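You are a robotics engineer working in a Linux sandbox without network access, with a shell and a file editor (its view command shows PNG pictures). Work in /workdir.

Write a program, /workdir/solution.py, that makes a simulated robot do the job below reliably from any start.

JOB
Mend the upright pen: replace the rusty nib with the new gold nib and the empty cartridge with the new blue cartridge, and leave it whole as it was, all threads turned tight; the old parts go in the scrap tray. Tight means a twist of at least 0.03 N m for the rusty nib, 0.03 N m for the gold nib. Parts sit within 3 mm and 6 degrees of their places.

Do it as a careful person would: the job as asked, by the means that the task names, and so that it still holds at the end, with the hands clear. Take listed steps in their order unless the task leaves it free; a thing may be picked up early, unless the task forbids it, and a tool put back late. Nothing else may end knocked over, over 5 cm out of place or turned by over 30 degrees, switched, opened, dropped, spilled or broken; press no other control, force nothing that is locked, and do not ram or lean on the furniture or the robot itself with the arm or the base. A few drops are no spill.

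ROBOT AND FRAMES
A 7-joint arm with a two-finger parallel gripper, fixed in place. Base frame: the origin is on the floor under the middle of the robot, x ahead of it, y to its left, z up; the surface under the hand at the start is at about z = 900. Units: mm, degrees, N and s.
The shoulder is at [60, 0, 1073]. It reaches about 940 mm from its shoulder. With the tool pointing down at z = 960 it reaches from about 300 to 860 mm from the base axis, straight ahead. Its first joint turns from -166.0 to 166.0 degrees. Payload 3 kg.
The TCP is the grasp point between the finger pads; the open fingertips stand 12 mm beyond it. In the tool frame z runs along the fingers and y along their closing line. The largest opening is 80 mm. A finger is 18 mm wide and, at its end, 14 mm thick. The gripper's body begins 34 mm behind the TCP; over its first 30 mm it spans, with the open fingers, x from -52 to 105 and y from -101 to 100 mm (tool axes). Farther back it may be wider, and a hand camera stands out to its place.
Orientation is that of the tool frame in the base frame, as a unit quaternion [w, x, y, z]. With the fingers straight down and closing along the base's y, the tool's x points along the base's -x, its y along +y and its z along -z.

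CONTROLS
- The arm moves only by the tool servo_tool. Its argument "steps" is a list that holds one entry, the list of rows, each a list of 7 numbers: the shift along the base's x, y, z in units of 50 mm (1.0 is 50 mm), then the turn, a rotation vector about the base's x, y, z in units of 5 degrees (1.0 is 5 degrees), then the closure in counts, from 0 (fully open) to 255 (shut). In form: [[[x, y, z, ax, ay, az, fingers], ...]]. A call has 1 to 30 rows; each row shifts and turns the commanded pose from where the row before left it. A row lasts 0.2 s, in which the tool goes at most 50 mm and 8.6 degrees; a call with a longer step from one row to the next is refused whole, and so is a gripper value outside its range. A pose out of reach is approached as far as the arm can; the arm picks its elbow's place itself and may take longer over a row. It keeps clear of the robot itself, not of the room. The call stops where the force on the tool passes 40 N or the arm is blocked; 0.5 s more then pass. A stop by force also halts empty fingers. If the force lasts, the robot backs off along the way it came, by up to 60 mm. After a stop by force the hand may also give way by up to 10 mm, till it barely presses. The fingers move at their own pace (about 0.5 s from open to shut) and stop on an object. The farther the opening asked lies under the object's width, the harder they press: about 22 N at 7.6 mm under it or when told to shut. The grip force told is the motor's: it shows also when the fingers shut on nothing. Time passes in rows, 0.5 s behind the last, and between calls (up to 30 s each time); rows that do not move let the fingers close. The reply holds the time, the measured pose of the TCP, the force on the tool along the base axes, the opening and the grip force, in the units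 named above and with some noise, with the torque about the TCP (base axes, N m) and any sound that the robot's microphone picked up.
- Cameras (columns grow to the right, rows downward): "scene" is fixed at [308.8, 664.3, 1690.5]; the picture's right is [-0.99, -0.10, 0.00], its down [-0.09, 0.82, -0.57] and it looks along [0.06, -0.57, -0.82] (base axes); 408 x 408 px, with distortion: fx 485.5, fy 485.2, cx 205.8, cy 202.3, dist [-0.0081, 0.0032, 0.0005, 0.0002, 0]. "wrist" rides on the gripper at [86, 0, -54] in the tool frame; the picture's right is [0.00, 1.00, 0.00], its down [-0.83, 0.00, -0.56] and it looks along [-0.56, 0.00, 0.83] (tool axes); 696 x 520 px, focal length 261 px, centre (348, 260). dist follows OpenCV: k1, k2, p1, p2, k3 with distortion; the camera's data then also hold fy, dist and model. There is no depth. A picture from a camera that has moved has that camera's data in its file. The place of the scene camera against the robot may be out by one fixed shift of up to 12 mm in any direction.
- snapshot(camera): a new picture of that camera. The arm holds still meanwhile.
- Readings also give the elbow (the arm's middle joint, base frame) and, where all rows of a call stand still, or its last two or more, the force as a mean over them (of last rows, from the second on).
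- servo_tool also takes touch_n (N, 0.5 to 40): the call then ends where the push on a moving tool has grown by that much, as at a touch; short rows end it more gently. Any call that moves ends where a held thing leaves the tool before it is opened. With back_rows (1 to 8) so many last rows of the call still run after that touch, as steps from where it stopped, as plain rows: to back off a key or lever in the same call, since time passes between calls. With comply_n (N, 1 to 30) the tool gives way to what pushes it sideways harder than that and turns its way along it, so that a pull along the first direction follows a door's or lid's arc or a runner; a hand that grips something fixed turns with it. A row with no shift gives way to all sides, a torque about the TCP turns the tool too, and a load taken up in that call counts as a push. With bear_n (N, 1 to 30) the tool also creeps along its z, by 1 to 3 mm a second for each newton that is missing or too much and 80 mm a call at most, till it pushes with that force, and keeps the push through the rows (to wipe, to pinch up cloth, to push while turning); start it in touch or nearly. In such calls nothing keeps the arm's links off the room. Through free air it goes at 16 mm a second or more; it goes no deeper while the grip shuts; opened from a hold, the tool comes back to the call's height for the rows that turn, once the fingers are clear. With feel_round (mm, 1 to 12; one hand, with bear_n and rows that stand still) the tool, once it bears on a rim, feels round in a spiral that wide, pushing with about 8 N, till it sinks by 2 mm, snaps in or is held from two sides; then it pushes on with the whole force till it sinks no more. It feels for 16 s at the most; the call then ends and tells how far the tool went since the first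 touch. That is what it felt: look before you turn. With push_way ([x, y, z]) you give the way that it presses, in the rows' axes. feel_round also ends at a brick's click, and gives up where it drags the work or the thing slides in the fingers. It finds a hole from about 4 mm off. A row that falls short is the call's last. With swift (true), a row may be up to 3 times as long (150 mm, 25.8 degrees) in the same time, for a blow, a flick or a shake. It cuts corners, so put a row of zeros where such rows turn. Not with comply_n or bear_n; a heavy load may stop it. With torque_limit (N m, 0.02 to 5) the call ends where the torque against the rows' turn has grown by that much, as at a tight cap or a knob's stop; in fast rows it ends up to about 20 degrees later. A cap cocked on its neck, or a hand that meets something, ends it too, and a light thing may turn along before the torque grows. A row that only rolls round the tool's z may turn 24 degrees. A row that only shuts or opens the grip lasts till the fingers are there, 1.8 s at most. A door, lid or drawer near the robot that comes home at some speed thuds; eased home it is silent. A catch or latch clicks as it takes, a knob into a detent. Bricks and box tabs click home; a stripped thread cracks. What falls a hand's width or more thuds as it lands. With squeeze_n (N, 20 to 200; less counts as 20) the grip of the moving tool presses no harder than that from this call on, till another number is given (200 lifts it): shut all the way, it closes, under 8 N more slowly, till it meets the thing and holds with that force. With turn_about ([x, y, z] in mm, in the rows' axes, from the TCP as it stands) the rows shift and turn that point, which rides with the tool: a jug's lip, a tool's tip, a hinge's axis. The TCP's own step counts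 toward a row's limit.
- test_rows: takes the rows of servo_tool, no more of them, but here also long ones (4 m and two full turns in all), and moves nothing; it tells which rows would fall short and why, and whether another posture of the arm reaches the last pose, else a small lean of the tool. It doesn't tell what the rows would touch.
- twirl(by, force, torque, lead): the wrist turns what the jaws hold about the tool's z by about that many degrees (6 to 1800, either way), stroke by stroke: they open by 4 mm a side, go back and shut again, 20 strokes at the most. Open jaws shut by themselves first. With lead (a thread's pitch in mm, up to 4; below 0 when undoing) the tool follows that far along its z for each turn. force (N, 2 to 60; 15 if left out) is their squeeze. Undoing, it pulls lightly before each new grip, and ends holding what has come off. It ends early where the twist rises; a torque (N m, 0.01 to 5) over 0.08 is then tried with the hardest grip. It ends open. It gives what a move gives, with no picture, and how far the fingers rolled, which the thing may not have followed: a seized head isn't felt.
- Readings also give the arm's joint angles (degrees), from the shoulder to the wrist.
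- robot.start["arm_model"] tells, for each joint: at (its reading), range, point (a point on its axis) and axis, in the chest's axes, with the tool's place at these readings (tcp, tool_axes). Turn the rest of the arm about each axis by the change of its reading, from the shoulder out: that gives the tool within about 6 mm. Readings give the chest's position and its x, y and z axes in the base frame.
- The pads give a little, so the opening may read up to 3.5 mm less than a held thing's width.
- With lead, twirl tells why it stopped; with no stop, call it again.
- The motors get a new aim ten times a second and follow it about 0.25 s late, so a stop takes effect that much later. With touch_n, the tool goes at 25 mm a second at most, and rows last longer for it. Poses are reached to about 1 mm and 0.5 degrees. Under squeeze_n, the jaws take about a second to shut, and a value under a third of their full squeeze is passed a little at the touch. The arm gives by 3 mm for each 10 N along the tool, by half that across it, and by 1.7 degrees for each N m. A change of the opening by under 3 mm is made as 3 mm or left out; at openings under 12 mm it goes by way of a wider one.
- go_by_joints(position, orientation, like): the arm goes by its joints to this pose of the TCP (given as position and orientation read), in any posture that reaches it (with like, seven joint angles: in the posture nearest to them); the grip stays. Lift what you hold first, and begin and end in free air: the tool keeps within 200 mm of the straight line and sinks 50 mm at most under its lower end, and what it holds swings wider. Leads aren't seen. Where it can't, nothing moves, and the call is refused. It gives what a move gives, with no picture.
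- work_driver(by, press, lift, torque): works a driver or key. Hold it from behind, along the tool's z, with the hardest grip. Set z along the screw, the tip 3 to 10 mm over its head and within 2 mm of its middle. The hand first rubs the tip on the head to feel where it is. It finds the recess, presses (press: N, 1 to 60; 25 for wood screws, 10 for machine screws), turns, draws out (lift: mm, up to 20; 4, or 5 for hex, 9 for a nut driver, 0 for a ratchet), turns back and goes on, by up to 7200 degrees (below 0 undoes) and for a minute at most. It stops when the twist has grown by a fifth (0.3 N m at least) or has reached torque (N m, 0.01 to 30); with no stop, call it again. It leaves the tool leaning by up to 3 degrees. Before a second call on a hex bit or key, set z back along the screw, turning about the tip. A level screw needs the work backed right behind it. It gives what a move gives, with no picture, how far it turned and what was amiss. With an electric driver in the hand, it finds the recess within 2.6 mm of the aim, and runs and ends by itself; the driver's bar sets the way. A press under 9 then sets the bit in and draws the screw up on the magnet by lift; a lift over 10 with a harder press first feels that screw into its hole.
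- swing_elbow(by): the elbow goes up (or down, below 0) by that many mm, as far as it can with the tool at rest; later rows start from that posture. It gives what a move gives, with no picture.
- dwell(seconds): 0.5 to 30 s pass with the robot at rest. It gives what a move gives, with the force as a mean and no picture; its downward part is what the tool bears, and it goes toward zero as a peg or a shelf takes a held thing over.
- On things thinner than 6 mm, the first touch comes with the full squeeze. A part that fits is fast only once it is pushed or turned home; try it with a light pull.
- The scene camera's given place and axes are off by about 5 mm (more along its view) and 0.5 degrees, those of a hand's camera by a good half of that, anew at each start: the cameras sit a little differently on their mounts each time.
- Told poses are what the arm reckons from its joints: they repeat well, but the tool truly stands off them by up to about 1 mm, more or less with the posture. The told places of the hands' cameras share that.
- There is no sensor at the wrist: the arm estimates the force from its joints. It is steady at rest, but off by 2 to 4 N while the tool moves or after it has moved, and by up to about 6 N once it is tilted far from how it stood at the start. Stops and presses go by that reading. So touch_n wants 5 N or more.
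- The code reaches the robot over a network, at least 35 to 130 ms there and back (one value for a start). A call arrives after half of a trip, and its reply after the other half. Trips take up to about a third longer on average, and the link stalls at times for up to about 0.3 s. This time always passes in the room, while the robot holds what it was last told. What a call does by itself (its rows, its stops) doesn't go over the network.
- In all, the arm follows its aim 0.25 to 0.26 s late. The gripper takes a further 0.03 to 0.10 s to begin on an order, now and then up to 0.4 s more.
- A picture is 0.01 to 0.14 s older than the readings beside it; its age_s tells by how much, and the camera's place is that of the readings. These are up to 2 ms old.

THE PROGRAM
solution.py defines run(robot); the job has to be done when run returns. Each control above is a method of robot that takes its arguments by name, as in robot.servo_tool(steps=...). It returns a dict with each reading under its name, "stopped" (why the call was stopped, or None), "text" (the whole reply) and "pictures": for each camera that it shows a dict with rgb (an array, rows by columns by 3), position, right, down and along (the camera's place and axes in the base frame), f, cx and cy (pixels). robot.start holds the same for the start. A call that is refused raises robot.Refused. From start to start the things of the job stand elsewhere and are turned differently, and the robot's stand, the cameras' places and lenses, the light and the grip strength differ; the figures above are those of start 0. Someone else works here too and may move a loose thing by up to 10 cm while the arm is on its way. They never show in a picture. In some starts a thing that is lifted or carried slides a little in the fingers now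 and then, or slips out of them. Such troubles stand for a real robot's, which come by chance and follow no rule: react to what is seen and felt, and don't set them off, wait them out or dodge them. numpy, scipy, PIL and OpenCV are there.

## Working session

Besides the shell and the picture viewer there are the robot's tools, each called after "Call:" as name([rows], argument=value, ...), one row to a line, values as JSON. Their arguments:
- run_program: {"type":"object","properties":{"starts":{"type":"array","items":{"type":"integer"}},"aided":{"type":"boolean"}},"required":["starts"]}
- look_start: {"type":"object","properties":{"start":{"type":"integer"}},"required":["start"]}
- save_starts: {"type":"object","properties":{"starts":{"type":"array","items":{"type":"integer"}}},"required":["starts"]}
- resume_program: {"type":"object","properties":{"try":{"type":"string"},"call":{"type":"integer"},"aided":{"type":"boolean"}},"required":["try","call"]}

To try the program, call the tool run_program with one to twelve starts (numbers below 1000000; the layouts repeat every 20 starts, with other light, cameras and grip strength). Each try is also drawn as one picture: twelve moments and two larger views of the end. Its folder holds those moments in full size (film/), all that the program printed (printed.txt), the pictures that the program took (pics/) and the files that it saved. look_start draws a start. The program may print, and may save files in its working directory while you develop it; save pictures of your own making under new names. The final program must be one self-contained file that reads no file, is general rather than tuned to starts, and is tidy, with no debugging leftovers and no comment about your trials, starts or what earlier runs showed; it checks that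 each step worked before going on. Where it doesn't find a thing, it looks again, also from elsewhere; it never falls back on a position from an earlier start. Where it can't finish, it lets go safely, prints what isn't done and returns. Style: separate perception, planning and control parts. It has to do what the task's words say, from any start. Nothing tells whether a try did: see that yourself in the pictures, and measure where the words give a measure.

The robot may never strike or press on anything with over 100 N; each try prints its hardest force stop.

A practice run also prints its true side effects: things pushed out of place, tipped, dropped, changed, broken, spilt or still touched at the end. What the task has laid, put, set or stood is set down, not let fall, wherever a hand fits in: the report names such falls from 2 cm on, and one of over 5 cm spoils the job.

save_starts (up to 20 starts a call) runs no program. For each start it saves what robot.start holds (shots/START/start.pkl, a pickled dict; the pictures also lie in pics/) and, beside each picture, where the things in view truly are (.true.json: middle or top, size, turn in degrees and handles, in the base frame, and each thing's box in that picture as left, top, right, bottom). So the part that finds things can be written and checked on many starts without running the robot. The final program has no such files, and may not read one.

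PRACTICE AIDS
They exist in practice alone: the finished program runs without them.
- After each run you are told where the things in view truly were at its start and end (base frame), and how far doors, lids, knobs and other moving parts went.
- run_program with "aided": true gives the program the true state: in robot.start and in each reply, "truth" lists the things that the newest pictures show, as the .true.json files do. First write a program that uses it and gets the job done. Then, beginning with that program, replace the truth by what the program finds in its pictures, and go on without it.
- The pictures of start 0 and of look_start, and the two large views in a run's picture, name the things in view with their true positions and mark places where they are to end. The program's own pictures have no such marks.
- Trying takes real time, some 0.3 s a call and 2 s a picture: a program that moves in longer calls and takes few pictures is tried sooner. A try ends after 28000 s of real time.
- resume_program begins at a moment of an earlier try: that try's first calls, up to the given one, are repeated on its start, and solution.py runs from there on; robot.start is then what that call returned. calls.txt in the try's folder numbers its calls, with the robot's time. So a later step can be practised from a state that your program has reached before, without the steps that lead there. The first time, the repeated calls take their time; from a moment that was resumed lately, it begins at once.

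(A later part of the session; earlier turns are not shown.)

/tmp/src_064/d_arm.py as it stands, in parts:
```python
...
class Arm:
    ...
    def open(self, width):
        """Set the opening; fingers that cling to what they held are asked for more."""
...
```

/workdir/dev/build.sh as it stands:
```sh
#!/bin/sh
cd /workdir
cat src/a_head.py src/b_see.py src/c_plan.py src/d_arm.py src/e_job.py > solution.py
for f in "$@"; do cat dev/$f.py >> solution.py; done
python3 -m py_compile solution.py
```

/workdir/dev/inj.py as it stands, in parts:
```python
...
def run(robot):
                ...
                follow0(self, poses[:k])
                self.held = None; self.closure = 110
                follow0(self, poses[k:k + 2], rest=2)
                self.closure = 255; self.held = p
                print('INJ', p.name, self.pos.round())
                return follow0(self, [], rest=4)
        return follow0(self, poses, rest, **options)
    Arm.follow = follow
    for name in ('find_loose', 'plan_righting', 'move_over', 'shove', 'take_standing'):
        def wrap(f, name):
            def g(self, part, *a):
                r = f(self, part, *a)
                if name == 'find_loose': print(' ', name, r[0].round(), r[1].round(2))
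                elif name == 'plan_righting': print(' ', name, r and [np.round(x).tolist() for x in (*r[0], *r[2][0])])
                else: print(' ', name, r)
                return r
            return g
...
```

```bash
cd /workdir; sed -n 351,700p src/e_job.py
```

```text
    def press_home(self, part, foot):
        """Press the released part's top with the shut fingertips; their height tells whether it is home."""
        arm, height = self.arm, part.home + part.length + FINGERTIP
        over = at_height(self.pen, foot + part.length + FINGERTIP + 10)
        arm.move(over + UP * 8)
        arm.shut()
        for force in (22, 30, 38):
            arm.settle(over, arm.aim_rot)
            self.push_down(height, force)
            proud = arm.pos[2] - height
            arm.move(over)
            if abs(proud) < 2:
                return
        raise Trouble(f"the {part.name} stands {proud:.1f} mm off its seat")

    def pull_off(self, part, yaw, force, limit, stages):
        """Pull a push-fitted part off the barrel, which the lean holds back."""
        arm, pos = self.arm, at_height(self.pen, part.home + part.hang)
        for attempt in range(4):
            if not self.grip(part, pos, yaw):
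                pos = pos + UP * (arm.width > part.width)
                continue
            self.lean(force + 4 * attempt, 4, limit + attempt)
            start, axis, band = arm.aim_pos, -arm.aim_rot[:, 2], self.band()
            if all(arm.move(start + axis * length, step=4) and self.band() < band + 4 for length in stages):
                self.straighten()
                if self.holds(part):
                    return
            else:
                arm.move(start, step=2, touch_n=30)
                self.straighten()
        raise Trouble(f"the {part.name} does not come off")

    def take_from_block(self, part):
        """Grip a part in its seat."""
        for _ in range(3):
            place, yaw = self.measure_seat(part)
            if part is CAP:
                clip = spot_clip(self.look_round(place), place, SEATS[CAP].floor)
                place, yaw = self.measure_seat(part, clip)
                self.clip_turn = 0 if clip is None else clip - yaw
            if self.grip(part, at_height(place, SEATS[part].floor + part.hang), yaw):
                return self.seated.remove(part)
        raise Trouble(f"the {part.name} could not be taken from the spares block")

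    def lay_in_tray(self):
        """Lay the held part into the tray."""
        arm, part = self.arm, self.arm.held
        self.measure_tray()
        spot = self.tray_spot(part)
        for yaw, arc in laying_plans(part, self.hang, self.tray, spot, arm.side(spot), self.obstacles()):
            over, rot = at_height(arc[0], self.cruise), hand_frame(yaw, LAY_PITCH)
            steeper = hand_frame(yaw, LAY_PITCH + 8)
            if arm.can_reach(yaw, [(over, hand_frame(yaw)), (over, rot), (arc[0], rot), (arc[-1], steeper)]):
                break
        else:
            raise Trouble("the hand has no room at the scrap tray")
        arm.travel(over, yaw, self.cruise, LAY_PITCH)
        arm.move(arc[0] + UP * 20, step=15)
        arm.follow(arm.line(arc[0], step=4) + [(pos, rot) for pos in arc[1:]], touch_n=15)
        if arm.pos[2] > arc[0][2] + 20:
            raise Trouble(f"the {part.name} did not get into the tray")
        self.release(part)
        arm.travel(at_height(arm.aim_pos, self.cruise), yaw, self.cruise)

    # ---- carrying, and parts that get lost ----

    def carry(self, part, deliver):
        """Lift the gripped part and deliver it; whenever it gets lost on the way, take it up and begin again.

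        Returns False, with the part gripped, if it has dropped into its place in the pen instead.
        """
        for attempt in range(6):
            try:
                if attempt == 0:
                    self.lift(part)
                elif not self.retrieve(part):
                    return False
                deliver()
                return True
            except Lost as lost:
                print(f"Looking again: {lost}.")
        raise Trouble(f"the {part.name} got lost too often")

    def retrieve(self, part):
        """End up holding a lost part as usual, or with scrap in the tray. Returns False if it sits in the pen."""
        for _ in range(7):
            foot, axis, views = self.find_loose(part, self.arm.pos)
            if part in TRAY_SPOTS and self.in_tray(part, foot, axis):
                return True
            if axis[2] == 1 and self.take_standing(part, foot, views):
                if apart(foot, self.pen) < 5 and foot[2] < part.home + 12:
                    self.hang = part.hang
                    return False
                self.lift(part)
                return True
            self.move_over(part, *self.plan_righting(part, foot, axis))
        raise Trouble(f"the {part.name} could not be taken up again")

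    def take_standing(self, part, foot, views):
        """Grip a free-standing part from above, if the hand has room. Tells whether it is held."""
        pos = foot + UP * part.hang
        clip = spot_clip(views, at_height(foot, 0), foot[2]) if part is CAP else None
        try:
            yaw = choose_yaw(pos, self.arm.side(foot), part.width + 14, self.obstacles(but=foot), self.arm.yaw, clip)
        except Trouble:
            return False
        self.clip_turn = 0 if clip is None else clip - yaw
        return self.grip(part, pos, yaw)

    def roomy_places(self, height):
        """Points this high over a few bare places, well away from all things, and rather not at the bench's edge."""
        room = apart(self.bare[:, None], self.obstacles()[:, :3]).min(axis=1, initial=100)
        return list(self.bare[np.argsort(apart(self.bare, self.pen + self.back * 110) / 3 - room)[:3]] + UP * height)

    def stays_in_front(self, yaw, pitch, pos):
        """Whether the wrist keeps from the back of the bench, where tall things may stand."""
        wrist, hand = (np.array([pos - hand_frame(yaw, pitch)[:, 2] * 250, pos]) - self.pen) @ self.back
        return wrist < max(hand + 20, 160)

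    def reaches(self, yaw, pitch, pos):
        over, rot = at_height(pos, self.cruise), hand_frame(yaw, pitch)
        return self.arm.can_reach(yaw, [(over, hand_frame(yaw)), (over, rot), (pos - UP * 8, rot)])

    def best_puts(self, point, pitch, spots, opening):
        plans = placing_plans(point, pitch, spots, self.arm.side, opening, self.obstacles())
        return [put for put in plans if self.stays_in_front(*put)][:9:2]

    def lying_plans(self, part, pick):
        """Poses that lay a picked part on a roomy place or, better for scrap, into the tray."""
        middle, opening = part.ends(pick.foot, pick.axis).mean(axis=0), min(pick.span + 14, 80)
        pitch = pick.pose[1] if pick.upright_pitch is None else wrapped(pick.upright_pitch + 90, 180)
        in_tray = self.best_puts(middle, pitch, [self.tray_spot(part)], opening) if part in TRAY_SPOTS else []
        return in_tray + self.best_puts(middle, pitch, self.roomy_places(part.width / 2), opening)

    def standing_plans(self, part, pick):
        """Poses that stand a picked part on the spares block or on a roomy place."""
        if pick.upright_pitch is None or abs(pick.upright_pitch) > 92:
            return []
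        middle, way = self.block
        spots = [spot for spot in at_height(middle, BLOCK_TOP) + BLOCK_SPOTS @ turn(UP * bearing(way)).T
                 if all(apart(spot, self.seat(other)) > part.width / 2 + seat.empty.radius + 3
                        for other, seat in SEATS.items())]
        return self.best_puts(pick.foot, pick.upright_pitch, spots + self.roomy_places(0), part.opening)

    def plan_righting(self, part, foot, axis):
        """A pick and the puts for a loose part: scrap is best laid down, anything else stood up."""
        balls = self.obstacles(but=foot if axis[2] == 1 else None)
        picks = picking_plans(part, foot, axis, self.arm.side(foot), balls)
        ways = [self.lying_plans, self.standing_plans][::1 if part in TRAY_SPOTS else -1]
        for way, pick in product(ways, [pick for pick in picks if self.stays_in_front(*pick.pose)]):
            if any(self.reaches(*put) for put in way(part, pick)) and self.reaches(*pick.pose):
                return pick, [put for each in ways for put in each(part, pick)]
        raise Trouble(f"the hand has no room where the {part.name} lies")

    def sink(self, yaw, pitch, pos, force, beyond=0.0):
        """Come down with a pitched hand until it meets with this force. Tells whether it got to pos."""
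        arm, rot = self.arm, hand_frame(yaw, pitch)
        arm.travel(at_height(pos, self.cruise), yaw, self.cruise)
        if arm.move(None, rot, rest=1) and arm.move(pos + UP * 20, step=5, touch_n=12):
            arm.settle(pos + UP * 20, rot)
            arm.move(pos - UP * beyond, step=2, touch_n=force)
        return arm.pos[2] < pos[2] + 7

    def rise(self):
        self.arm.move(at_height(self.arm.aim_pos, max(self.arm.aim_pos[2], self.cruise)), step=12)

    def move_over(self, part, pick, puts):
        """Pick a loose part up, if the fingers get hold of it, and put it down elsewhere."""
        arm = self.arm
        arm.open(pick.opening)
        if self.sink(*pick.pose, 12):
            arm.shut()
            if -3 < arm.width - pick.span < 5:
                arm.held, self.hang = part, part.length
                self.rise()
                if not any(self.reaches(*put) and self.sink(*put, 6, beyond=8) for put in puts):
                    raise Trouble(f"the {part.name} could not be put down")
        arm.held = None
        arm.open(max(part.opening, min(pick.span + 14, 80)))
        self.rise()


    def remove(self, part, loosen, deliver, top):
        """Take a part off the pen, which is then this tall, and deliver it; anew, should it drop back."""
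        for _ in range(3):
            loosen()
            self.pen_top = top
            if self.carry(part, deliver):
                return
            self.pen_top = part.home + part.length + 3
            self.release(part)
        raise Trouble(f"the {part.name} keeps dropping back into the pen")

    def scrap(self, part, loosen, top):
        """Take a part off the pen and lay it into the tray; the repair goes on even if it stays lost."""
        def deliver():
            if self.arm.held:
                self.lay_in_tray()
            if not self.seen_in_tray(part):
                raise Lost(f"the {part.name} is not in the scrap tray")

        try:
            self.remove(part, loosen, deliver, top)
        except Trouble as trouble:
            if self.arm.held or self.pen_top > top:
                raise
            if not self.seen_in_tray(part):
                self.left_out.append(f"scrapping the {part.name}, since {trouble}")

    # ---- the steps ----

    def survey(self):
        views = self.find_pen()
        self.bare = spot_bare(views, self.pen)
        self.find_block(views, self.pen)
        self.find_tray(views, self.pen)

    def take_cap_off(self):
        arm = self.arm
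        yaw = choose_yaw(at_height(self.pen, CAP.home + CAP.hang), arm.side(self.pen), CAP.opening,
                         self.obstacles(but=self.pen), arm.yaw, self.clip)
        self.remove(CAP, lambda: self.pull_off(CAP, yaw, 11, 7.5, [14]), self.park_cap, OLD_NIB.home + OLD_NIB.length)

    def scrap_old_nib(self):
        self.scrap(OLD_NIB, self.unscrew_old_nib, OLD_CARTRIDGE.home + OLD_CARTRIDGE.length)

    def unscrew_old_nib(self):
        arm, height = self.arm, OLD_NIB.home + OLD_NIB.hang
        yaw = arm.side(self.pen) - 75
        self.stand_pen(yaw)
        if not any(self.grip(OLD_NIB, at_height(self.pen, height), yaw) for _ in range(2)):
            raise Trouble("the rusty nib could not be gripped")
        band, angle = self.band(), 4
        for stroke in range(1, 16):
            angle = self.lean(7 if stroke < 7 else 12, angle, 8 if stroke < 7 else 10)
            arm.roll(self.STROKE, self.STROKE / 360)
            if stroke * self.STROKE > THREAD_TURN:
                arm.shift(-arm.aim_rot[:, 2] * 4, step=2)
                self.straighten()
                arm.shift(UP * 8, step=4)
                if self.band() < band + 4 and self.holds(OLD_NIB):
                    return
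                arm.shift(-UP * 12, step=2, touch_n=8)
            else:
                self.straighten()
            self.regrip(OLD_NIB, -self.STROKE, height + min(stroke * self.STROKE, THREAD_TURN) / 360)
        raise Trouble("the rusty nib does not come off")

    def scrap_old_cartridge(self):
        yaw = self.easy_yaw(self.pen)
        self.stand_pen(yaw)
        self.scrap(OLD_CARTRIDGE, lambda: self.pull_off(OLD_CARTRIDGE, yaw, 7, 8.5, [10, 30, 58]), MOUTH)

    def fit_new_cartridge(self):
        arm = self.arm
        self.stand_pen(self.easy_yaw(self.pen))
        self.take_from_block(NEW_CARTRIDGE)
        self.carry(NEW_CARTRIDGE, lambda: self.lower_onto_pen(self.easy_yaw(self.pen), LEDGE - 8, force=24))
        arm.move(at_height(arm.aim_pos, MOUTH + FINGERTIP + 30), step=2.5, rest=2, touch_n=32)
        arm.move(at_height(arm.aim_pos, MOUTH + FINGERTIP), step=2.5, touch_n=32)
        if self.foot > LEDGE - 15:
            raise Trouble("the blue cartridge jams in the barrel")
        self.release(NEW_CARTRIDGE)
        self.pen_top = NEW_CARTRIDGE.home + NEW_CARTRIDGE.length
        self.press_home(NEW_CARTRIDGE, self.foot)

    def screw_new_nib(self):
        arm, height = self.arm, NEW_NIB.home + NEW_NIB.hang
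        self.stand_pen(self.easy_yaw(self.pen))
        self.take_from_block(NEW_NIB)
        yaw = arm.side(self.pen) + 165
        self.carry(NEW_NIB, lambda: self.lower_onto_pen(yaw, MOUTH + 6))
        self.push_down(NEW_NIB.home + self.hang + 3, 5, step=1)
        self.pen_top = NEW_NIB.home + NEW_NIB.length + 3
        angle, strokes = 4, int(THREAD_TURN // self.STROKE)
        for stroke in range(1, strokes + 1):
            angle = self.lean(3, angle, 6)
            arm.roll(-self.STROKE, -self.STROKE / 360)
            self.straighten()
            self.regrip(NEW_NIB, self.STROKE, height + (THREAD_TURN - stroke * self.STROKE) / 360)
        for attempt in range(12):
            angle = self.lean(min(4 + attempt, 9), angle - 0.75, min(7.5 + attempt / 2, 10))
            tight = arm.twirl(45, 0.055)
            arm.open(NEW_NIB.width + 14)
            self.straighten()
            self.regrip(NEW_NIB, 0 if tight else yaw - arm.yaw, height)
            if tight:
                self.pen_top = NEW_NIB.home + NEW_NIB.length
                return self.release(NEW_NIB)
        raise Trouble("the gold nib does not get tight")

    def put_cap_on(self):
        def deliver():
            yaw = min(yaw_choices(self.arm.side(self.pen)),
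                      key=lambda choice: abs(wrapped(choice + self.clip_turn - self.clip)))
            self.lower_onto_pen(yaw, MOUTH + 16)

        self.stand_pen(self.easy_yaw(self.pen))
        self.take_from_block(CAP)
        self.carry(CAP, deliver)
        self.push_down(CAP.home + self.hang, 26)
        self.release(CAP)
        self.pen_top = CAP.home + CAP.length
        self.press_home(CAP, self.foot)
        self.stand_pen(self.easy_yaw(self.pen))

    def stand_clear(self):
        """Lay down what is still carried, let go of anything else and rise."""
        arm, part = self.arm, self.arm.held
        if part:
            try:
                self.lay_in_tray()
                print(f"The {part.name} was laid into the scrap tray.")
            except (Trouble, self.robot.Refused) as trouble:
                print(f"The {part.name} could not be laid down: {trouble}.")
        if not arm.held and arm.closure == 255:
            arm.open(34)
        arm.move(at_height(arm.aim_pos, max(arm.aim_pos[2], self.cruise + 70)))


def run(robot):
    job = Job(robot)
    steps = [("finding the things", job.survey),
             ("taking the cap off", job.take_cap_off),
             ("scrapping the rusty nib", job.scrap_old_nib),
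             ("scrapping the empty cartridge", job.scrap_old_cartridge),
             ("fitting the blue cartridge", job.fit_new_cartridge),
             ("screwing the gold nib tight", job.screw_new_nib),
             ("putting the cap on", job.put_cap_on)]
    for done, (_, step) in enumerate(steps):
        try:
            step()
        except (Trouble, robot.Refused) as trouble:
            print(f"Stopped: {trouble}. Not done: {', '.join(name for name, _ in steps[done:])}.")
            break
    else:
        print("The pen is mended.")
    for name in job.left_out:
        print(f"Not done: {name}.")
    job.stand_clear()
```

```bash
cd /workdir; python3 - <<'E'
s=open('dev/inj.py').read()
s=s.replace("'move_over', 'shove', 'take_standing'","'move_over', 'take_standing'")
s=s.replace("r and [np.round(x).tolist() for x in (*r[0], *r[2][0])])","[np.round(x).tolist() for x in (*r[0].pose, r[0].span, *r[1][0])])")
open('dev/inj.py','w').write(s)
E
cat > dev/icfg.py <<'E'

INJ_SEED = 1
INJ_PARTS = ('cap', 'blue cartridge', 'gold nib')
E
sh dev/build.sh icfg inj trace; cat dev/trace.py; cat dev/sumry.py; ls runs/064*
```

```text
# ======== development tracing (never part of the final program) ========
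import pickle, traceback
_run = run
LOG = open('trace.txt', 'w')
SHOTS = []
NAMES = ('pen cap', 'pen barrel', 'rusty nib', 'empty cartridge', 'gold nib', 'blue cartridge', 'spares block', 'scrap tray')
def log(*a):
    print(*a, file=LOG); LOG.flush()
def fmt(v):
    if isinstance(v, Part): return v.name
    if isinstance(v, np.ndarray): return str(np.round(v, 1).tolist()) if v.size <= 6 else 'arr'
    if isinstance(v, (float, np.floating)): return '%.2f' % v
    if isinstance(v, (list, tuple)): return '[' + ','.join(fmt(x) for x in v[:6]) + ']'
    if isinstance(v, Fit): return 'Fit%s lean %.1f share %.2f' % (fmt(v.places), np.degrees(np.linalg.norm(v.slope)), v.share)
    if isinstance(v, (View, Rod)): return type(v).__name__[0]
    return str(v)
def run(robot):
    state = dict(n=0, depth=0, last={}, job=None)
    class R:
        Refused = robot.Refused
        start = robot.start
        def __getattr__(s, k):
            f = getattr(robot, k)
            def g(**kw):
                r = f(**kw); state["n"] += 1
                pad = '  ' * state['depth'] + '#%d ' % state['n']
                if k == 'snapshot':
                    j = state['job']; ch = []
                    for t in r.get('truth', []):
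                        if t['name'] in NAMES and 'centre' in t:
                            d = ([int(c) for c in t['centre']], t.get('yaw'), t.get('tilt'))
                            if state['last'].get(t['name']) != d: ch.append('%s %s y%s t%s' % (t['name'], *d)); state['last'][t['name']] = d
                    for t in r.get('truth', []):
                        if j.arm.held and j.arm.held.name in t['name'] and 'centre' in t and t['name'] in NAMES:
                            d = (np.array(t['centre']) - j.arm.pos) @ j.arm.rot
                            ch.append('HELD %s x%.1f y%.1f slid%.1f t%s' % (j.arm.held.name, d[0], d[1], d[2] + j.arm.held.length / 2 - j.arm.held.hang, t.get('tilt')))
                    log(pad + 'snap', fmt(j.arm.pos), '; '.join(ch))
                    SHOTS.append(dict(n=state['n'], pic={a: b for a, b in list(r['pictures'].values())[0].items() if a != 'rgb'}, truth=r.get('truth'), pos=j.arm.pos, rot=j.arm.rot, width=j.arm.width, mount=j.mount.copy(), held=j.arm.held and j.arm.held.name, hang=j.hang, pen=j.pen))
                elif k == 'test_rows':
                    if 'would' in r['text']: log(pad + 'test', r['text'][:110])
                else:
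                    extra = [l for l in r['text'].split('\n') if not l.startswith(('t:', 'position', 'orientation', 'wrist_', 'width', 'grip_f', 'joint', 'elbow', 'chest', 'mean', 'stops so'))]
                    log(pad + k[:5], 't', r['t'], r['position'], 'F', r.get('mean force', r['wrist_force']), 'w', r['width'], *[e[:60] for e in extra])
                return r
            return g
    def wrap(owner, name):
        f = getattr(owner, name) if isinstance(owner, type) else owner[name]
        def g(*a, **kw):
            if owner is Job: state['job'] = a[0]
            log('  ' * state['depth'] + '>', name, *[fmt(x) for x in a[owner is Job:]][:6]) if owner is Job and name not in ('band',) else None
            state['depth'] += 1
            try: r = f(*a, **kw)
            finally: state['depth'] -= 1
            if r is not None or owner is not Job: log('  ' * state['depth'] + '<', name, fmt(r))
            return r
        setattr(owner, name, g) if isinstance(owner, type) else owner.__setitem__(name, g)
    for n, f in list(vars(Job).items()):
        if callable(f) and n not in ('__init__', 'seat', 'seat_look', 'obstacles', 'look', 'look_from', 'look_round', 'look_twice', 'holds', 'easy_yaw', 'check_held', 'measure_held', 'standing', 'tray_spot', 'block_looks', 'lying_plans', 'standing_plans', 'reaches', 'rise', 'spot_loose'): wrap(Job, n)
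    for n in [n for n in globals() if n.startswith('spot_')] + ['fit_rods', 'choose_yaw']: wrap(globals(), n)
    try: _run(R())
    except Exception: traceback.print_exc(limit=-3); traceback.print_exc(file=LOG)
    pickle.dump(SHOTS, open('shots.pkl', 'wb'))
import sys,re,glob,pickle,numpy as np
for d in sorted(sum([glob.glob(f'/workdir/runs/{a}_start*') for a in sys.argv[1:]],[])):
    T=open(d+'/trace.txt').read(); P=' / '.join(l[:60] for l in open(d+'/printed.txt').read().strip().split('\n')[-3:]).replace('The pen is mended.','OK')
    def sec(a,b):
        m=re.search(r'^> %s.*?(?=^> %s|\Z)'%(a,b),T,re.S|re.M); return m.group(0) if m else ''
    park=sec('take_cap_off','scrap_old_nib')
    hops=['%d/%df'%(park.count('> lower '),park.count('since the first'))]+[sec(a,b).count('> lower ') for a,b in (('fit_new','screw_new'),('screw_new','put_cap'),('put_cap','stand_clear'))]
    tw=' '.join('%d%s'%(float(a),'!' if 'twist' in b else '?' if 'stopped' in b else '') for a,b in re.findall(r'fingers rolled: (\S+)(.*)',T))
    feet=re.findall(r'< spot_foot (\S+)',T)
    print(d.split('_start')[-1],P,'| strokes',sec('scrap_old_nib','scrap_old_c').count('> lean'),'pulls',park.count('> lean'),sec('scrap_old_c','fit_new').count('> lean'),'tries',*hops,'| tw',tw,'| feet',*[f[:-3] or f for f in feet],'| trued',len(re.findall(r'< measure_barrel \[',T)),'press',T.count('> push_down')-2,'refind',T.count('> find_block')-1,'trays',T.count('> find_tray')-5,'miss',T.count('< grip False'),*re.findall(r'heard: (\w+)',T),'t',re.findall(r' t (\d+)\.',T)[-1])
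runs/064_start2000:
calls.txt
film
film.png
pics
printed.txt
shots.pkl
solution.py
trace.txt

runs/064_start2001:
calls.txt
film
film.png
pics
printed.txt
shots.pkl
solution.py
trace.txt

runs/064_start2004:
calls.txt
film
film.png
pics
printed.txt
shots.pkl
solution.py
trace.txt

runs/064_start2007:
calls.txt
film
film.png
pics
printed.txt
shots.pkl
solution.py
trace.txt

runs/064_start2009:
calls.txt
film
film.png
pics
printed.txt
shots.pkl
solution.py
trace.txt

runs/064_start2010:
calls.txt
film
film.png
pics
printed.txt
shots.pkl
solution.py
trace.txt
```

Call:
run_program(starts=[2000,2001,2004,2007,2009,2010], aided=true)

```text
start 2000: the program ran to its end; ended at 548 s after 237 calls; force stops 0; side effects: none; picture: runs/065_start2000/film.png
truly, at the start (base frame, mm): blue cartridge middle [434.0, 422.0, 941.0], turned -104.0 degrees; gold nib middle [445.0, 466.0, 957.0], turned -104.0 degrees; pen cap middle [419.0, 260.0, 1017.0], turned -90.0 degrees; scrap tray top [420.0, 110.0, 904.0], turned -90.0 degrees; scrap tray middle [420.0, 110.0, 909.0], turned -90.0 degrees; pen barrel middle [420.0, 260.0, 943.0], turned -90.0 degrees; hot foil press lever middle [793.0, 23.0, 1222.0], turned to -0.0 degrees (shut 0.0, open 65.0); blank jotter middle [600.0, -35.0, 903.0], turned -91.0 degrees
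truly, at the end (base frame, mm): blue cartridge middle [461.0, 498.0, 941.0], turned -94.0 degrees; gold nib middle [449.0, 519.0, 936.0], turned 9.0 degrees; pen cap middle [426.0, 104.0, 912.0], turned 25.0 degrees; rusty nib middle [420.0, 260.0, 1008.0], turned -90.0 degrees; scrap tray top [420.0, 110.0, 904.0], turned -90.0 degrees; scrap tray middle [420.0, 110.0, 909.0], turned -90.0 degrees; pen barrel middle [420.0, 260.0, 943.0], turned -90.0 degrees; blank jotter middle [600.0, -35.0, 903.0], turned -91.0 degrees; blank jotter middle [600.0, 345.0, 903.0], turned -94.0 degrees; hot foil press ram middle [805.0, 130.0, 1086.0], slid to -0.0 (shut 0.0, open 36.0); hot foil press lever middle [793.0, 23.0, 1222.0], turned to -0.0 degrees (shut 0.0, open 65.0); padded envelope middle [575.0, -195.0, 903.0], turned -88.0 degrees; maker bench drawer one middle [447.0, 235.0, 750.0], slid to 0.0 (shut 0.0, open 331.0); hot foil press die middle [805.0, 130.0, 969.0], slid to -0.0 (shut 0.0, open 18.0); hot foil press table middle [798.0, 130.0, 921.0], slid to 0.0 (shut 0.0, open 130.0)
truly, parts that move: hot foil press lever turns from 0 (shut) to 65 (open) degrees: -0 at the start, -0 to -0 on the way, -0 at the end; maker bench drawer one slides from 0 (shut) to 331 (open) mm: 0 at the start, 0 to 0 on the way, 0 at the end; hot foil press ram slides from 0 (shut) to 36 (open) mm: -0 at the start, -0 to -0 on the way, -0 at the end; hot foil press power switch turns from -45 (shut) to 45 (open) degrees: -45 at the start, -45 to -45 on the way, -45 at the end; hot foil press die slides from 0 (shut) to 18 (open) mm: -0 at the start, -0 to -0 on the way, -0 at the end; hot foil press table slides from 0 (shut) to 130 (open) mm: 0 at the start, 0 to 0 on the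 way, 0 at the end; maker bench drawer two slides from 0 (shut) to 331 (open) mm: 0 at the start, 0 to 0 on the way, 0 at the end
INJ cap [ 422.  379. 1115.]
Looking again: the cap slipped out of the fingers.
  find_loose [409. 353. 910.] [ 0.82 -0.57  0.  ]
  plan_righting [101.0, 20, [450.0, 325.0, 916.0], 17, 110.0, 20.0, [564.0, 228.0, 914.0]]
  move_over None
  find_loose [556. 282. 910.] [ 0.35 -0.94  0.  ]
  plan_righting [96.0, -15, [573.0, 236.0, 915.0], 17, 86.0, 75.0, [560.0, 245.0, 950.0]]
  move_over None
  find_loose [560. 240. 900.] [0. 0. 1.]
  take_standing True
Stopped: the cap does not go into the spares block. Not done: taking the cap off, scrapping the rusty nib, scrapping the empty cartridge, fitting the blue cartridge, screwing the gold nib tight, putting the cap on.
The cap was laid into the scrap tray.

start 2001: the program ran to its end; ended at 1182 s after 610 calls; force stops 1, the hardest at 55 N; side effects: none; picture: runs/065_start2001/film.png
truly, at the start (base frame, mm): blue cartridge middle [373.0, 480.0, 941.0], turned -84.0 degrees; gold nib middle [368.0, 525.0, 957.0], turned -84.0 degrees; pen cap middle [419.0, 360.0, 1017.0], turned -90.0 degrees; scrap tray top [420.0, 210.0, 904.0], turned -90.0 degrees; spares block middle [373.0, 480.0, 915.0], turned -84.0 degrees; pen barrel middle [420.0, 360.0, 943.0], turned -90.0 degrees
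truly, at the end (base frame, mm): pen cap middle [419.0, 360.0, 1017.0], turned -85.0 degrees; rusty nib middle [423.0, 224.0, 910.0], turned 37.0 degrees; empty cartridge middle [417.0, 193.0, 908.0], turned 37.0 degrees; scrap tray top [419.0, 217.0, 904.0], turned -92.0 degrees; pen barrel middle [420.0, 360.0, 943.0], turned -124.0 degrees; spares block middle [373.0, 482.0, 915.0], turned -82.0 degrees; scrap tray middle [419.0, 217.0, 909.0], turned -92.0 degrees; blank jotter middle [600.0, 445.0, 903.0], turned -94.0 degrees; blank jotter middle [600.0, 550.0, 903.0], turned -87.0 degrees; hot foil press ram middle [805.0, 230.0, 1086.0], slid to -0.0 (shut 0.0, open 36.0); blank jotter middle [600.0, 65.0, 903.0], turned -91.0 degrees; hot foil press power switch middle [820.0, 420.0, 986.0], turned to -45.0 degrees (shut -45.0, open 45.0); hot foil press die middle [805.0, 230.0, 969.0], slid to -0.0 (shut 0.0, open 18.0); hot foil press lever middle [793.0, 123.0, 1222.0], turned to -0.0 degrees (shut 0.0, open 65.0)
truly, parts that move: maker bench drawer one slides from 0 (shut) to 331 (open) mm: 0 at the start, 0 to 0 on the way, 0 at the end; hot foil press ram slides from 0 (shut) to 36 (open) mm: -0 at the start, -0 to -0 on the way, -0 at the end; hot foil press power switch turns from -45 (shut) to 45 (open) degrees: -45 at the start, -45 to -45 on the way, -45 at the end; hot foil press die slides from 0 (shut) to 18 (open) mm: -0 at the start, -0 to -0 on the way, -0 at the end; hot foil press table slides from 0 (shut) to 130 (open) mm: 0 at the start, 0 to 0 on the way, 0 at the end; hot foil press lever turns from 0 (shut) to 65 (open) degrees: -0 at the start, -0 to -0 on the way, -0 at the end
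INJ cap [ 379.  436. 1115.]
Looking again: the cap slipped out of the fingers.
  find_loose [395. 418. 939.] [ 0.08 -1.    0.  ]
  plan_righting [80.0, 5, [396.0, 404.0, 943.0], 17, -50.0, 5.0, [575.0, 323.0, 912.0]]
  move_over None
  find_loose [585. 310. 910.] [-0.64  0.76  0.  ]
  plan_righting [-50.0, -15, [553.0, 349.0, 915.0], 17, 106.0, 75.0, [559.0, 345.0, 950.0]]
  move_over None
  find_loose [563. 339. 900.] [0. 0. 1.]
  take_standing True
Looking again: the rusty nib is not in the scrap tray.
  find_loose [405. 269. 912.] [ 0.57 -0.82  0.  ]
  plan_righting [95.0, 0, [424.0, 242.0, 918.0], 12, 128.0, 0.0, [424.0, 223.0, 915.0]]
  move_over None
  find_loose [405. 249. 912.] [ 0.59 -0.81  0.  ]
INJ blue cartridge [ 420.  360. 1075.]
Looking again: the blue cartridge slipped out of the fingers.
  find_loose [532. 444. 906.] [-0.52 -0.85 -0.  ]
  plan_righting [58.0, 0, [500.0, 393.0, 913.0], 7, 166.0, 90.0, [353.0, 481.0, 990.0]]
  move_over None
  find_loose [363. 478. 930.] [0. 0. 1.]
  take_standing True
INJ gold nib [ 410.  387. 1064.]
Looking again: the gold nib slipped out of the fingers.
  find_loose [404. 414. 900.] [0. 0. 1.]
  take_standing False
  plan_righting [-30.0, 5, [404.0, 414.0, 941.0], 12, 142.0, 5.0, [370.0, 504.0, 971.0]]
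  move_over None
  find_loose [369. 502. 930.] [0. 0. 1.]
  take_standing True
The pen is mended.

start 2004: the program ran to its end; ended at 730 s after 414 calls; force stops 0; side effects: none; picture: runs/065_start2004/film.png
truly, at the start (base frame, mm): blue cartridge middle [476.0, 454.0, 941.0], turned -65.0 degrees; gold nib middle [457.0, 495.0, 957.0], turned -65.0 degrees; pen cap middle [519.0, 260.0, 1017.0], turned -90.0 degrees; scrap tray top [520.0, 110.0, 904.0], turned -90.0 degrees; scrap tray middle [520.0, 110.0, 909.0], turned -90.0 degrees; padded envelope middle [675.0, -195.0, 903.0], turned -88.0 degrees; blank jotter middle [700.0, -35.0, 903.0], turned -91.0 degrees
truly, at the end (base frame, mm): pen cap middle [518.0, 261.0, 1017.0], turned -98.0 degrees; rusty nib middle [522.0, 127.0, 910.0], turned -143.0 degrees; empty cartridge middle [523.0, 87.0, 908.0], turned -142.0 degrees; scrap tray top [520.0, 111.0, 904.0], turned -90.0 degrees; pen barrel middle [520.0, 261.0, 943.0], turned -116.0 degrees; scrap tray middle [520.0, 111.0, 909.0], turned -90.0 degrees; spares block middle [476.0, 454.0, 915.0], turned -65.0 degrees; blank jotter middle [700.0, 345.0, 903.0], turned -94.0 degrees; blank jotter middle [700.0, 450.0, 903.0], turned -87.0 degrees; hot foil press ram middle [905.0, 130.0, 1086.0], slid to -0.0 (shut 0.0, open 36.0); blank jotter middle [700.0, -35.0, 903.0], turned -91.0 degrees; hot foil press power switch middle [920.0, 320.0, 986.0], turned to -45.0 degrees (shut -45.0, open 45.0); hot foil press die middle [905.0, 130.0, 969.0], slid to -0.0 (shut 0.0, open 18.0)
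truly, parts that move: maker bench drawer one slides from 0 (shut) to 331 (open) mm: 0 at the start, 0 to 0 on the way, 0 at the end; hot foil press ram slides from 0 (shut) to 36 (open) mm: -0 at the start, -0 to -0 on the way, -0 at the end; hot foil press power switch turns from -45 (shut) to 45 (open) degrees: -45 at the start, -45 to -45 on the way, -45 at the end; hot foil press die slides from 0 (shut) to 18 (open) mm: -0 at the start, -0 to -0 on the way, -0 at the end; hot foil press table slides from 0 (shut) to 130 (open) mm: 0 at the start, 0 to 0 on the way, 0 at the end
INJ cap [ 520.  259. 1104.]
Looking again: the cap slipped out of the fingers.
  find_loose [520. 258. 979.] [0. 0. 1.]
  take_standing True
INJ blue cartridge [ 520.  260. 1075.]
Looking again: the blue cartridge slipped out of the fingers.
  find_loose [521. 259. 975.] [0. 0. 1.]
  take_standing True
INJ gold nib [ 497.  344. 1065.]
Looking again: the gold nib slipped out of the fingers.
  find_loose [491. 363. 900.] [0. 0. 1.]
  take_standing True
The pen is mended.

start 2007: the program ran to its end; ended at 766 s after 426 calls; force stops 0; side effects: none; picture: runs/065_start2007/film.png
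truly, at the start (base frame, mm): blue cartridge middle [60.0, 584.0, 941.0], turned -43.0 degrees; gold nib middle [27.0, 615.0, 957.0], turned -43.0 degrees; pen cap middle [183.0, 480.0, 1017.0], turned -45.0 degrees; scrap tray top [290.0, 375.0, 904.0], turned -45.0 degrees; pen barrel middle [184.0, 481.0, 943.0], turned -45.0 degrees; spares block middle [60.0, 584.0, 915.0], turned -43.0 degrees; scrap tray middle [290.0, 375.0, 909.0], turned -45.0 degrees
truly, at the end (base frame, mm): pen cap middle [182.0, 480.0, 1017.0], turned -51.0 degrees; rusty nib middle [273.0, 387.0, 910.0], turned -91.0 degrees; empty cartridge middle [306.0, 360.0, 908.0], turned -97.0 degrees; scrap tray top [290.0, 375.0, 904.0], turned -45.0 degrees; pen barrel middle [183.0, 481.0, 943.0], turned -71.0 degrees; spares block middle [60.0, 584.0, 915.0], turned -43.0 degrees; scrap tray middle [290.0, 375.0, 909.0], turned -45.0 degrees; blank jotter middle [251.0, 668.0, 903.0], turned -49.0 degrees; blank jotter middle [177.0, 742.0, 903.0], turned -42.0 degrees; hot foil press ram middle [548.0, 661.0, 1086.0], slid to -0.0 (shut 0.0, open 36.0); blank jotter middle [520.0, 400.0, 903.0], turned -46.0 degrees; hot foil press power switch middle [424.0, 806.0, 986.0], turned to -45.0 degrees (shut -45.0, open 45.0); hot foil press die middle [548.0, 661.0, 969.0], slid to -0.0 (shut 0.0, open 18.0)
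truly, parts that move: maker bench drawer one slides from 0 (shut) to 331 (open) mm: 0 at the start, 0 to 0 on the way, 0 at the end; hot foil press power switch turns from -45 (shut) to 45 (open) degrees: -45 at the start, -45 to -45 on the way, -45 at the end; hot foil press die slides from 0 (shut) to 18 (open) mm: -0 at the start, -0 to -0 on the way, -0 at the end; hot foil press table slides from 0 (shut) to 130 (open) mm: 0 at the start, 0 to 0 on the way, 0 at the end; hot foil press ram slides from 0 (shut) to 36 (open) mm: -0 at the start, -0 to -0 on the way, -0 at the end
INJ cap [ 184.  481. 1103.]
Looking again: the cap slipped out of the fingers.
  find_loose [184. 481. 979.] [0. 0. 1.]
  take_standing True
INJ blue cartridge [ 183.  481. 1075.]
Looking again: the blue cartridge slipped out of the fingers.
  find_loose [183. 482. 974.] [0. 0. 1.]
  take_standing True
INJ gold nib [ 183.  481. 1065.]
Looking again: the gold nib slipped out of the fingers.
  find_loose [183. 482. 977.] [0. 0. 1.]
  take_standing True
The pen is mended.

start 2009: the program ran to its end; ended at 977 s after 522 calls; force stops 0; side effects: none; picture: runs/065_start2009/film.png
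truly, at the start (base frame, mm): blue cartridge middle [43.0, 549.0, 941.0], turned -16.0 degrees; gold nib middle [0.0, 561.0, 957.0], turned -16.0 degrees; pen cap middle [183.0, 480.0, 1017.0], turned -45.0 degrees; scrap tray top [290.0, 375.0, 904.0], turned -45.0 degrees; spares block middle [43.0, 549.0, 915.0], turned -16.0 degrees; pen barrel middle [184.0, 481.0, 943.0], turned -45.0 degrees
truly, at the end (base frame, mm): pen cap middle [183.0, 480.0, 1017.0], turned -52.0 degrees; rusty nib middle [265.0, 402.0, 910.0], turned 96.0 degrees; empty cartridge middle [305.0, 363.0, 908.0], turned -97.0 degrees; scrap tray top [290.0, 375.0, 904.0], turned -45.0 degrees; pen barrel middle [184.0, 480.0, 943.0], turned -157.0 degrees; spares block middle [43.0, 551.0, 915.0], turned -15.0 degrees; scrap tray middle [290.0, 375.0, 909.0], turned -45.0 degrees; blank jotter middle [251.0, 668.0, 903.0], turned -49.0 degrees; blank jotter middle [177.0, 742.0, 903.0], turned -42.0 degrees; hot foil press ram middle [548.0, 661.0, 1086.0], slid to -0.0 (shut 0.0, open 36.0); blank jotter middle [520.0, 400.0, 903.0], turned -46.0 degrees; hot foil press power switch middle [424.0, 806.0, 986.0], turned to -45.0 degrees (shut -45.0, open 45.0); hot foil press die middle [548.0, 661.0, 969.0], slid to -0.0 (shut 0.0, open 18.0)
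truly, parts that move: maker bench drawer one slides from 0 (shut) to 331 (open) mm: 0 at the start, 0 to 0 on the way, 0 at the end; hot foil press power switch turns from -45 (shut) to 45 (open) degrees: -45 at the start, -45 to -45 on the way, -45 at the end; hot foil press die slides from 0 (shut) to 18 (open) mm: -0 at the start, -0 to -0 on the way, -0 at the end; hot foil press table slides from 0 (shut) to 130 (open) mm: 0 at the start, 0 to 0 on the way, 0 at the end; hot foil press ram slides from 0 (shut) to 36 (open) mm: -0 at the start, -0 to -0 on the way, -0 at the end; maker bench drawer two slides from 0 (shut) to 331 (open) mm: 0 at the start, 0 to 0 on the way, 0 at the end
INJ cap [ 183.  481. 1092.]
Looking again: the cap slipped out of the fingers.
  find_loose [184. 481. 980.] [0. 0. 1.]
  take_standing True
INJ blue cartridge [ 184.  481. 1075.]
Looking again: the blue cartridge slipped out of the fingers.
  find_loose [184. 481. 972.] [0. 0. 1.]
  take_standing True
INJ gold nib [  17.  554. 1065.]
Looking again: the gold nib slipped out of the fingers.
  find_loose [-15. 561. 946.] [-0.75  0.16 -0.64]
  plan_righting [3.0, 0, [-27.0, 563.0, 940.0], 12, 151.0, 41.0, [287.0, 591.0, 910.0]]
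  move_over None
  find_loose [282. 601. 906.] [ 0.87 -0.5   0.  ]
  plan_righting [150.0, -5, [312.0, 584.0, 912.0], 12, 178.0, 85.0, [16.0, 556.0, 964.0]]
  move_over None
  find_loose [ 21. 555. 930.] [0. 0. 1.]
  take_standing True
The pen is mended.

start 2010: the program ran to its end; ended at 405 s after 230 calls; force stops 0; side effects: none; picture: runs/065_start2010/film.png
truly, at the start (base frame, mm): blue cartridge middle [337.0, 473.0, 941.0], turned -119.0 degrees; gold nib middle [359.0, 513.0, 957.0], turned -119.0 degrees; pen cap middle [419.0, 310.0, 1017.0], turned -90.0 degrees; scrap tray top [420.0, 160.0, 904.0], turned -90.0 degrees; pen barrel middle [420.0, 310.0, 943.0], turned -90.0 degrees; scrap tray middle [420.0, 160.0, 909.0], turned -90.0 degrees; blank jotter middle [600.0, 395.0, 903.0], turned -94.0 degrees; spares block middle [337.0, 473.0, 915.0], turned -119.0 degrees; hot foil press ram middle [805.0, 180.0, 1086.0], slid to -0.0 (shut 0.0, open 36.0); hot foil press lever middle [793.0, 73.0, 1222.0], turned to -0.0 degrees (shut 0.0, open 65.0); blank jotter middle [600.0, 15.0, 903.0], turned -91.0 degrees; blank jotter middle [600.0, 500.0, 903.0], turned -87.0 degrees; hot foil press die middle [805.0, 180.0, 969.0], slid to -0.0 (shut 0.0, open 18.0); maker bench drawer one middle [447.0, 285.0, 750.0], slid to 0.0 (shut 0.0, open 331.0)
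truly, at the end (base frame, mm): blue cartridge middle [337.0, 473.0, 941.0], turned -119.0 degrees; gold nib middle [359.0, 513.0, 957.0], turned -119.0 degrees; pen cap middle [315.0, 433.0, 955.0], turned -56.0 degrees; rusty nib middle [402.0, 174.0, 910.0], turned 48.0 degrees; scrap tray top [420.0, 160.0, 904.0], turned -90.0 degrees; spares block middle [337.0, 473.0, 915.0], turned -119.0 degrees; pen barrel middle [420.0, 310.0, 943.0], turned 71.0 degrees; blank jotter middle [600.0, 500.0, 903.0], turned -87.0 degrees; blank jotter middle [600.0, 395.0, 903.0], turned -94.0 degrees; scrap tray middle [420.0, 160.0, 909.0], turned -90.0 degrees; maker bench drawer one middle [447.0, 285.0, 750.0], slid to 0.0 (shut 0.0, open 331.0)
truly, parts that move: hot foil press ram slides from 0 (shut) to 36 (open) mm: -0 at the start, -0 to -0 on the way, -0 at the end; hot foil press lever turns from 0 (shut) to 65 (open) degrees: -0 at the start, -0 to -0 on the way, -0 at the end; hot foil press die slides from 0 (shut) to 18 (open) mm: -0 at the start, -0 to -0 on the way, -0 at the end; maker bench drawer one slides from 0 (shut) to 331 (open) mm: 0 at the start, 0 to 0 on the way, 0 at the end; hot foil press power switch turns from -45 (shut) to 45 (open) degrees: -45 at the start, -45 to -45 on the way, -45 at the end; hot foil press table slides from 0 (shut) to 130 (open) mm: 0 at the start, 0 to 0 on the way, 0 at the end; maker bench drawer two slides from 0 (shut) to 331 (open) mm: 0 at the start, 0 to 0 on the way, 0 at the end
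INJ cap [ 419.  310. 1079.]
Looking again: the cap slipped out of the fingers.
  find_loose [420. 309. 979.] [0. 0. 1.]
  take_standing True
Stopped: the blue cartridge could not be taken from the spares block. Not done: fitting the blue cartridge, screwing the gold nib tight, putting the cap on.
```

```bash
cd /workdir; grep -n '^> ' runs/065_start2010/trace.txt; sed -n '/^> fit_new/,$p' runs/065_start2010/trace.txt | cut -c1-220 | head -120
```

```text
1:> survey
38:> take_cap_off
156:> scrap_old_nib
282:> scrap_old_cartridge
352:> fit_new_cartridge
404:> stand_clear
> fit_new_cartridge
  > stand_pen -49.27
    > measure_barrel -49.27
      #202 servo t 358.6 [418.9, 309.7, 1064.9] F [-0.21, -1.31, -1.7] w 21.4
      #203 snap [418.9, 309.7, 1064.9] 
      #204 servo t 362.1 [418.9, 310.0, 1065.0] F [-1.27, 0.55, -0.51] w 21.4
      #205 snap [418.9, 310.0, 1065.0] 
      < fit_rods Fit[[419.1, 309.3, 0.0]] lean 0.5 share 0.98
      < fit_rods Fit[[419.2, 309.3, 0.0]] lean 0.0 share 0.98
  > take_from_block blue cartridge
    > measure_seat blue cartridge
      < choose_yaw 29.65
      #206 servo t 367.8 [336.7, 474.0, 1065.1] F [0.26, 0.19, 0.15] w 21.4
      #207 snap [336.7, 474.0, 1065.1] 
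      #208 servo t 371.4 [336.8, 473.2, 1064.9] F [0.27, 0.6, -0.33] w 21.4
      #209 snap [336.8, 473.2, 1064.9] 
      < fit_rods Fit[[336.7, 473.0, 0.0]] lean 0.0 share 0.96
    < measure_seat [[336.7, 473.0, 0.0],29.65]
    > grip blue cartridge [336.7, 473.0, 965.0] 29.65
      #210 servo t 372.6 [336.8, 473.3, 1064.9] F [0.27, 0.65, -0.38] w 21.4
      #211 servo t 374.6 [336.8, 473.4, 999.0] F [-0.92, 0.71, -0.69] w 21.4
      #212 servo t 376.2 [336.7, 473.8, 979.5] F [-1.3, 0.6, -0.2] w 21.4 out of reach, approached as far as the arm can: row 5 (row 5
      #213 servo t 377.0 [337.2, 472.6, 998.5] F [-0.5, 0.0, -1.9] w 21.4
    < grip False
    > measure_seat blue cartridge
      < choose_yaw 29.65
      #214 servo t 380.9 [337.6, 473.1, 1064.4] F [0.2, 0.75, -0.2] w 21.4
      #215 snap [337.6, 473.1, 1064.4] 
      #216 servo t 384.6 [337.4, 473.0, 1064.3] F [-0.36, 0.48, -0.02] w 21.4
      #217 snap [337.4, 473.0, 1064.3] 
      < fit_rods Fit[[336.5, 472.8, 0.0]] lean 0.0 share 0.98
    < measure_seat [[336.5, 472.8, 0.0],29.65]
    > grip blue cartridge [336.5, 472.8, 965.0] 29.65
      #218 servo t 385.8 [337.4, 473.0, 1064.3] F [-0.37, 0.47, 0.01] w 21.4
      #219 servo t 387.9 [337.5, 472.4, 998.6] F [-0.62, 0.5, 0.39] w 21.4
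      #220 servo t 389.5 [337.3, 472.9, 979.9] F [-0.8, -0.2, 0.2] w 21.4 out of reach, approached as far as the arm can: row 5 (row 5
      #221 servo t 390.3 [336.1, 472.9, 999.2] F [-0.8, 0.7, -0.7] w 21.4
    < grip False
    > measure_seat blue cartridge
      < choose_yaw 29.65
      #222 servo t 394.1 [336.6, 473.1, 1064.9] F [-0.08, 0.42, 0.2] w 21.4
      #223 snap [336.6, 473.1, 1064.9] 
      #224 servo t 397.9 [336.4, 473.0, 1065.0] F [-0.38, -0.09, -0.85] w 21.4
      #225 snap [336.4, 473.0, 1065.0] 
      < fit_rods Fit[[336.7, 472.9, 0.0]] lean 0.0 share 0.96
    < measure_seat [[336.7, 472.9, 0.0],29.65]
    > grip blue cartridge [336.7, 472.9, 965.0] 29.65
      #226 servo t 399.1 [336.4, 473.0, 1065.0] F [-0.34, -0.14, -0.95] w 21.4
      #227 servo t 401.1 [336.7, 473.0, 999.4] F [0.41, 0.05, 0.54] w 21.4
      #228 servo t 402.7 [336.6, 473.0, 979.8] F [-0.7, -0.7, 0.4] w 21.4 out of reach, approached as far as the arm can: row 5 (row 5
      #229 servo t 403.6 [336.3, 473.0, 999.4] F [0.2, -1.0, -0.7] w 21.4
    < grip False
> stand_clear
  #230 servo t 405.4 [336.1, 472.6, 1134.6] F [-0.2, 1.0, 0.0] w 21.4
```

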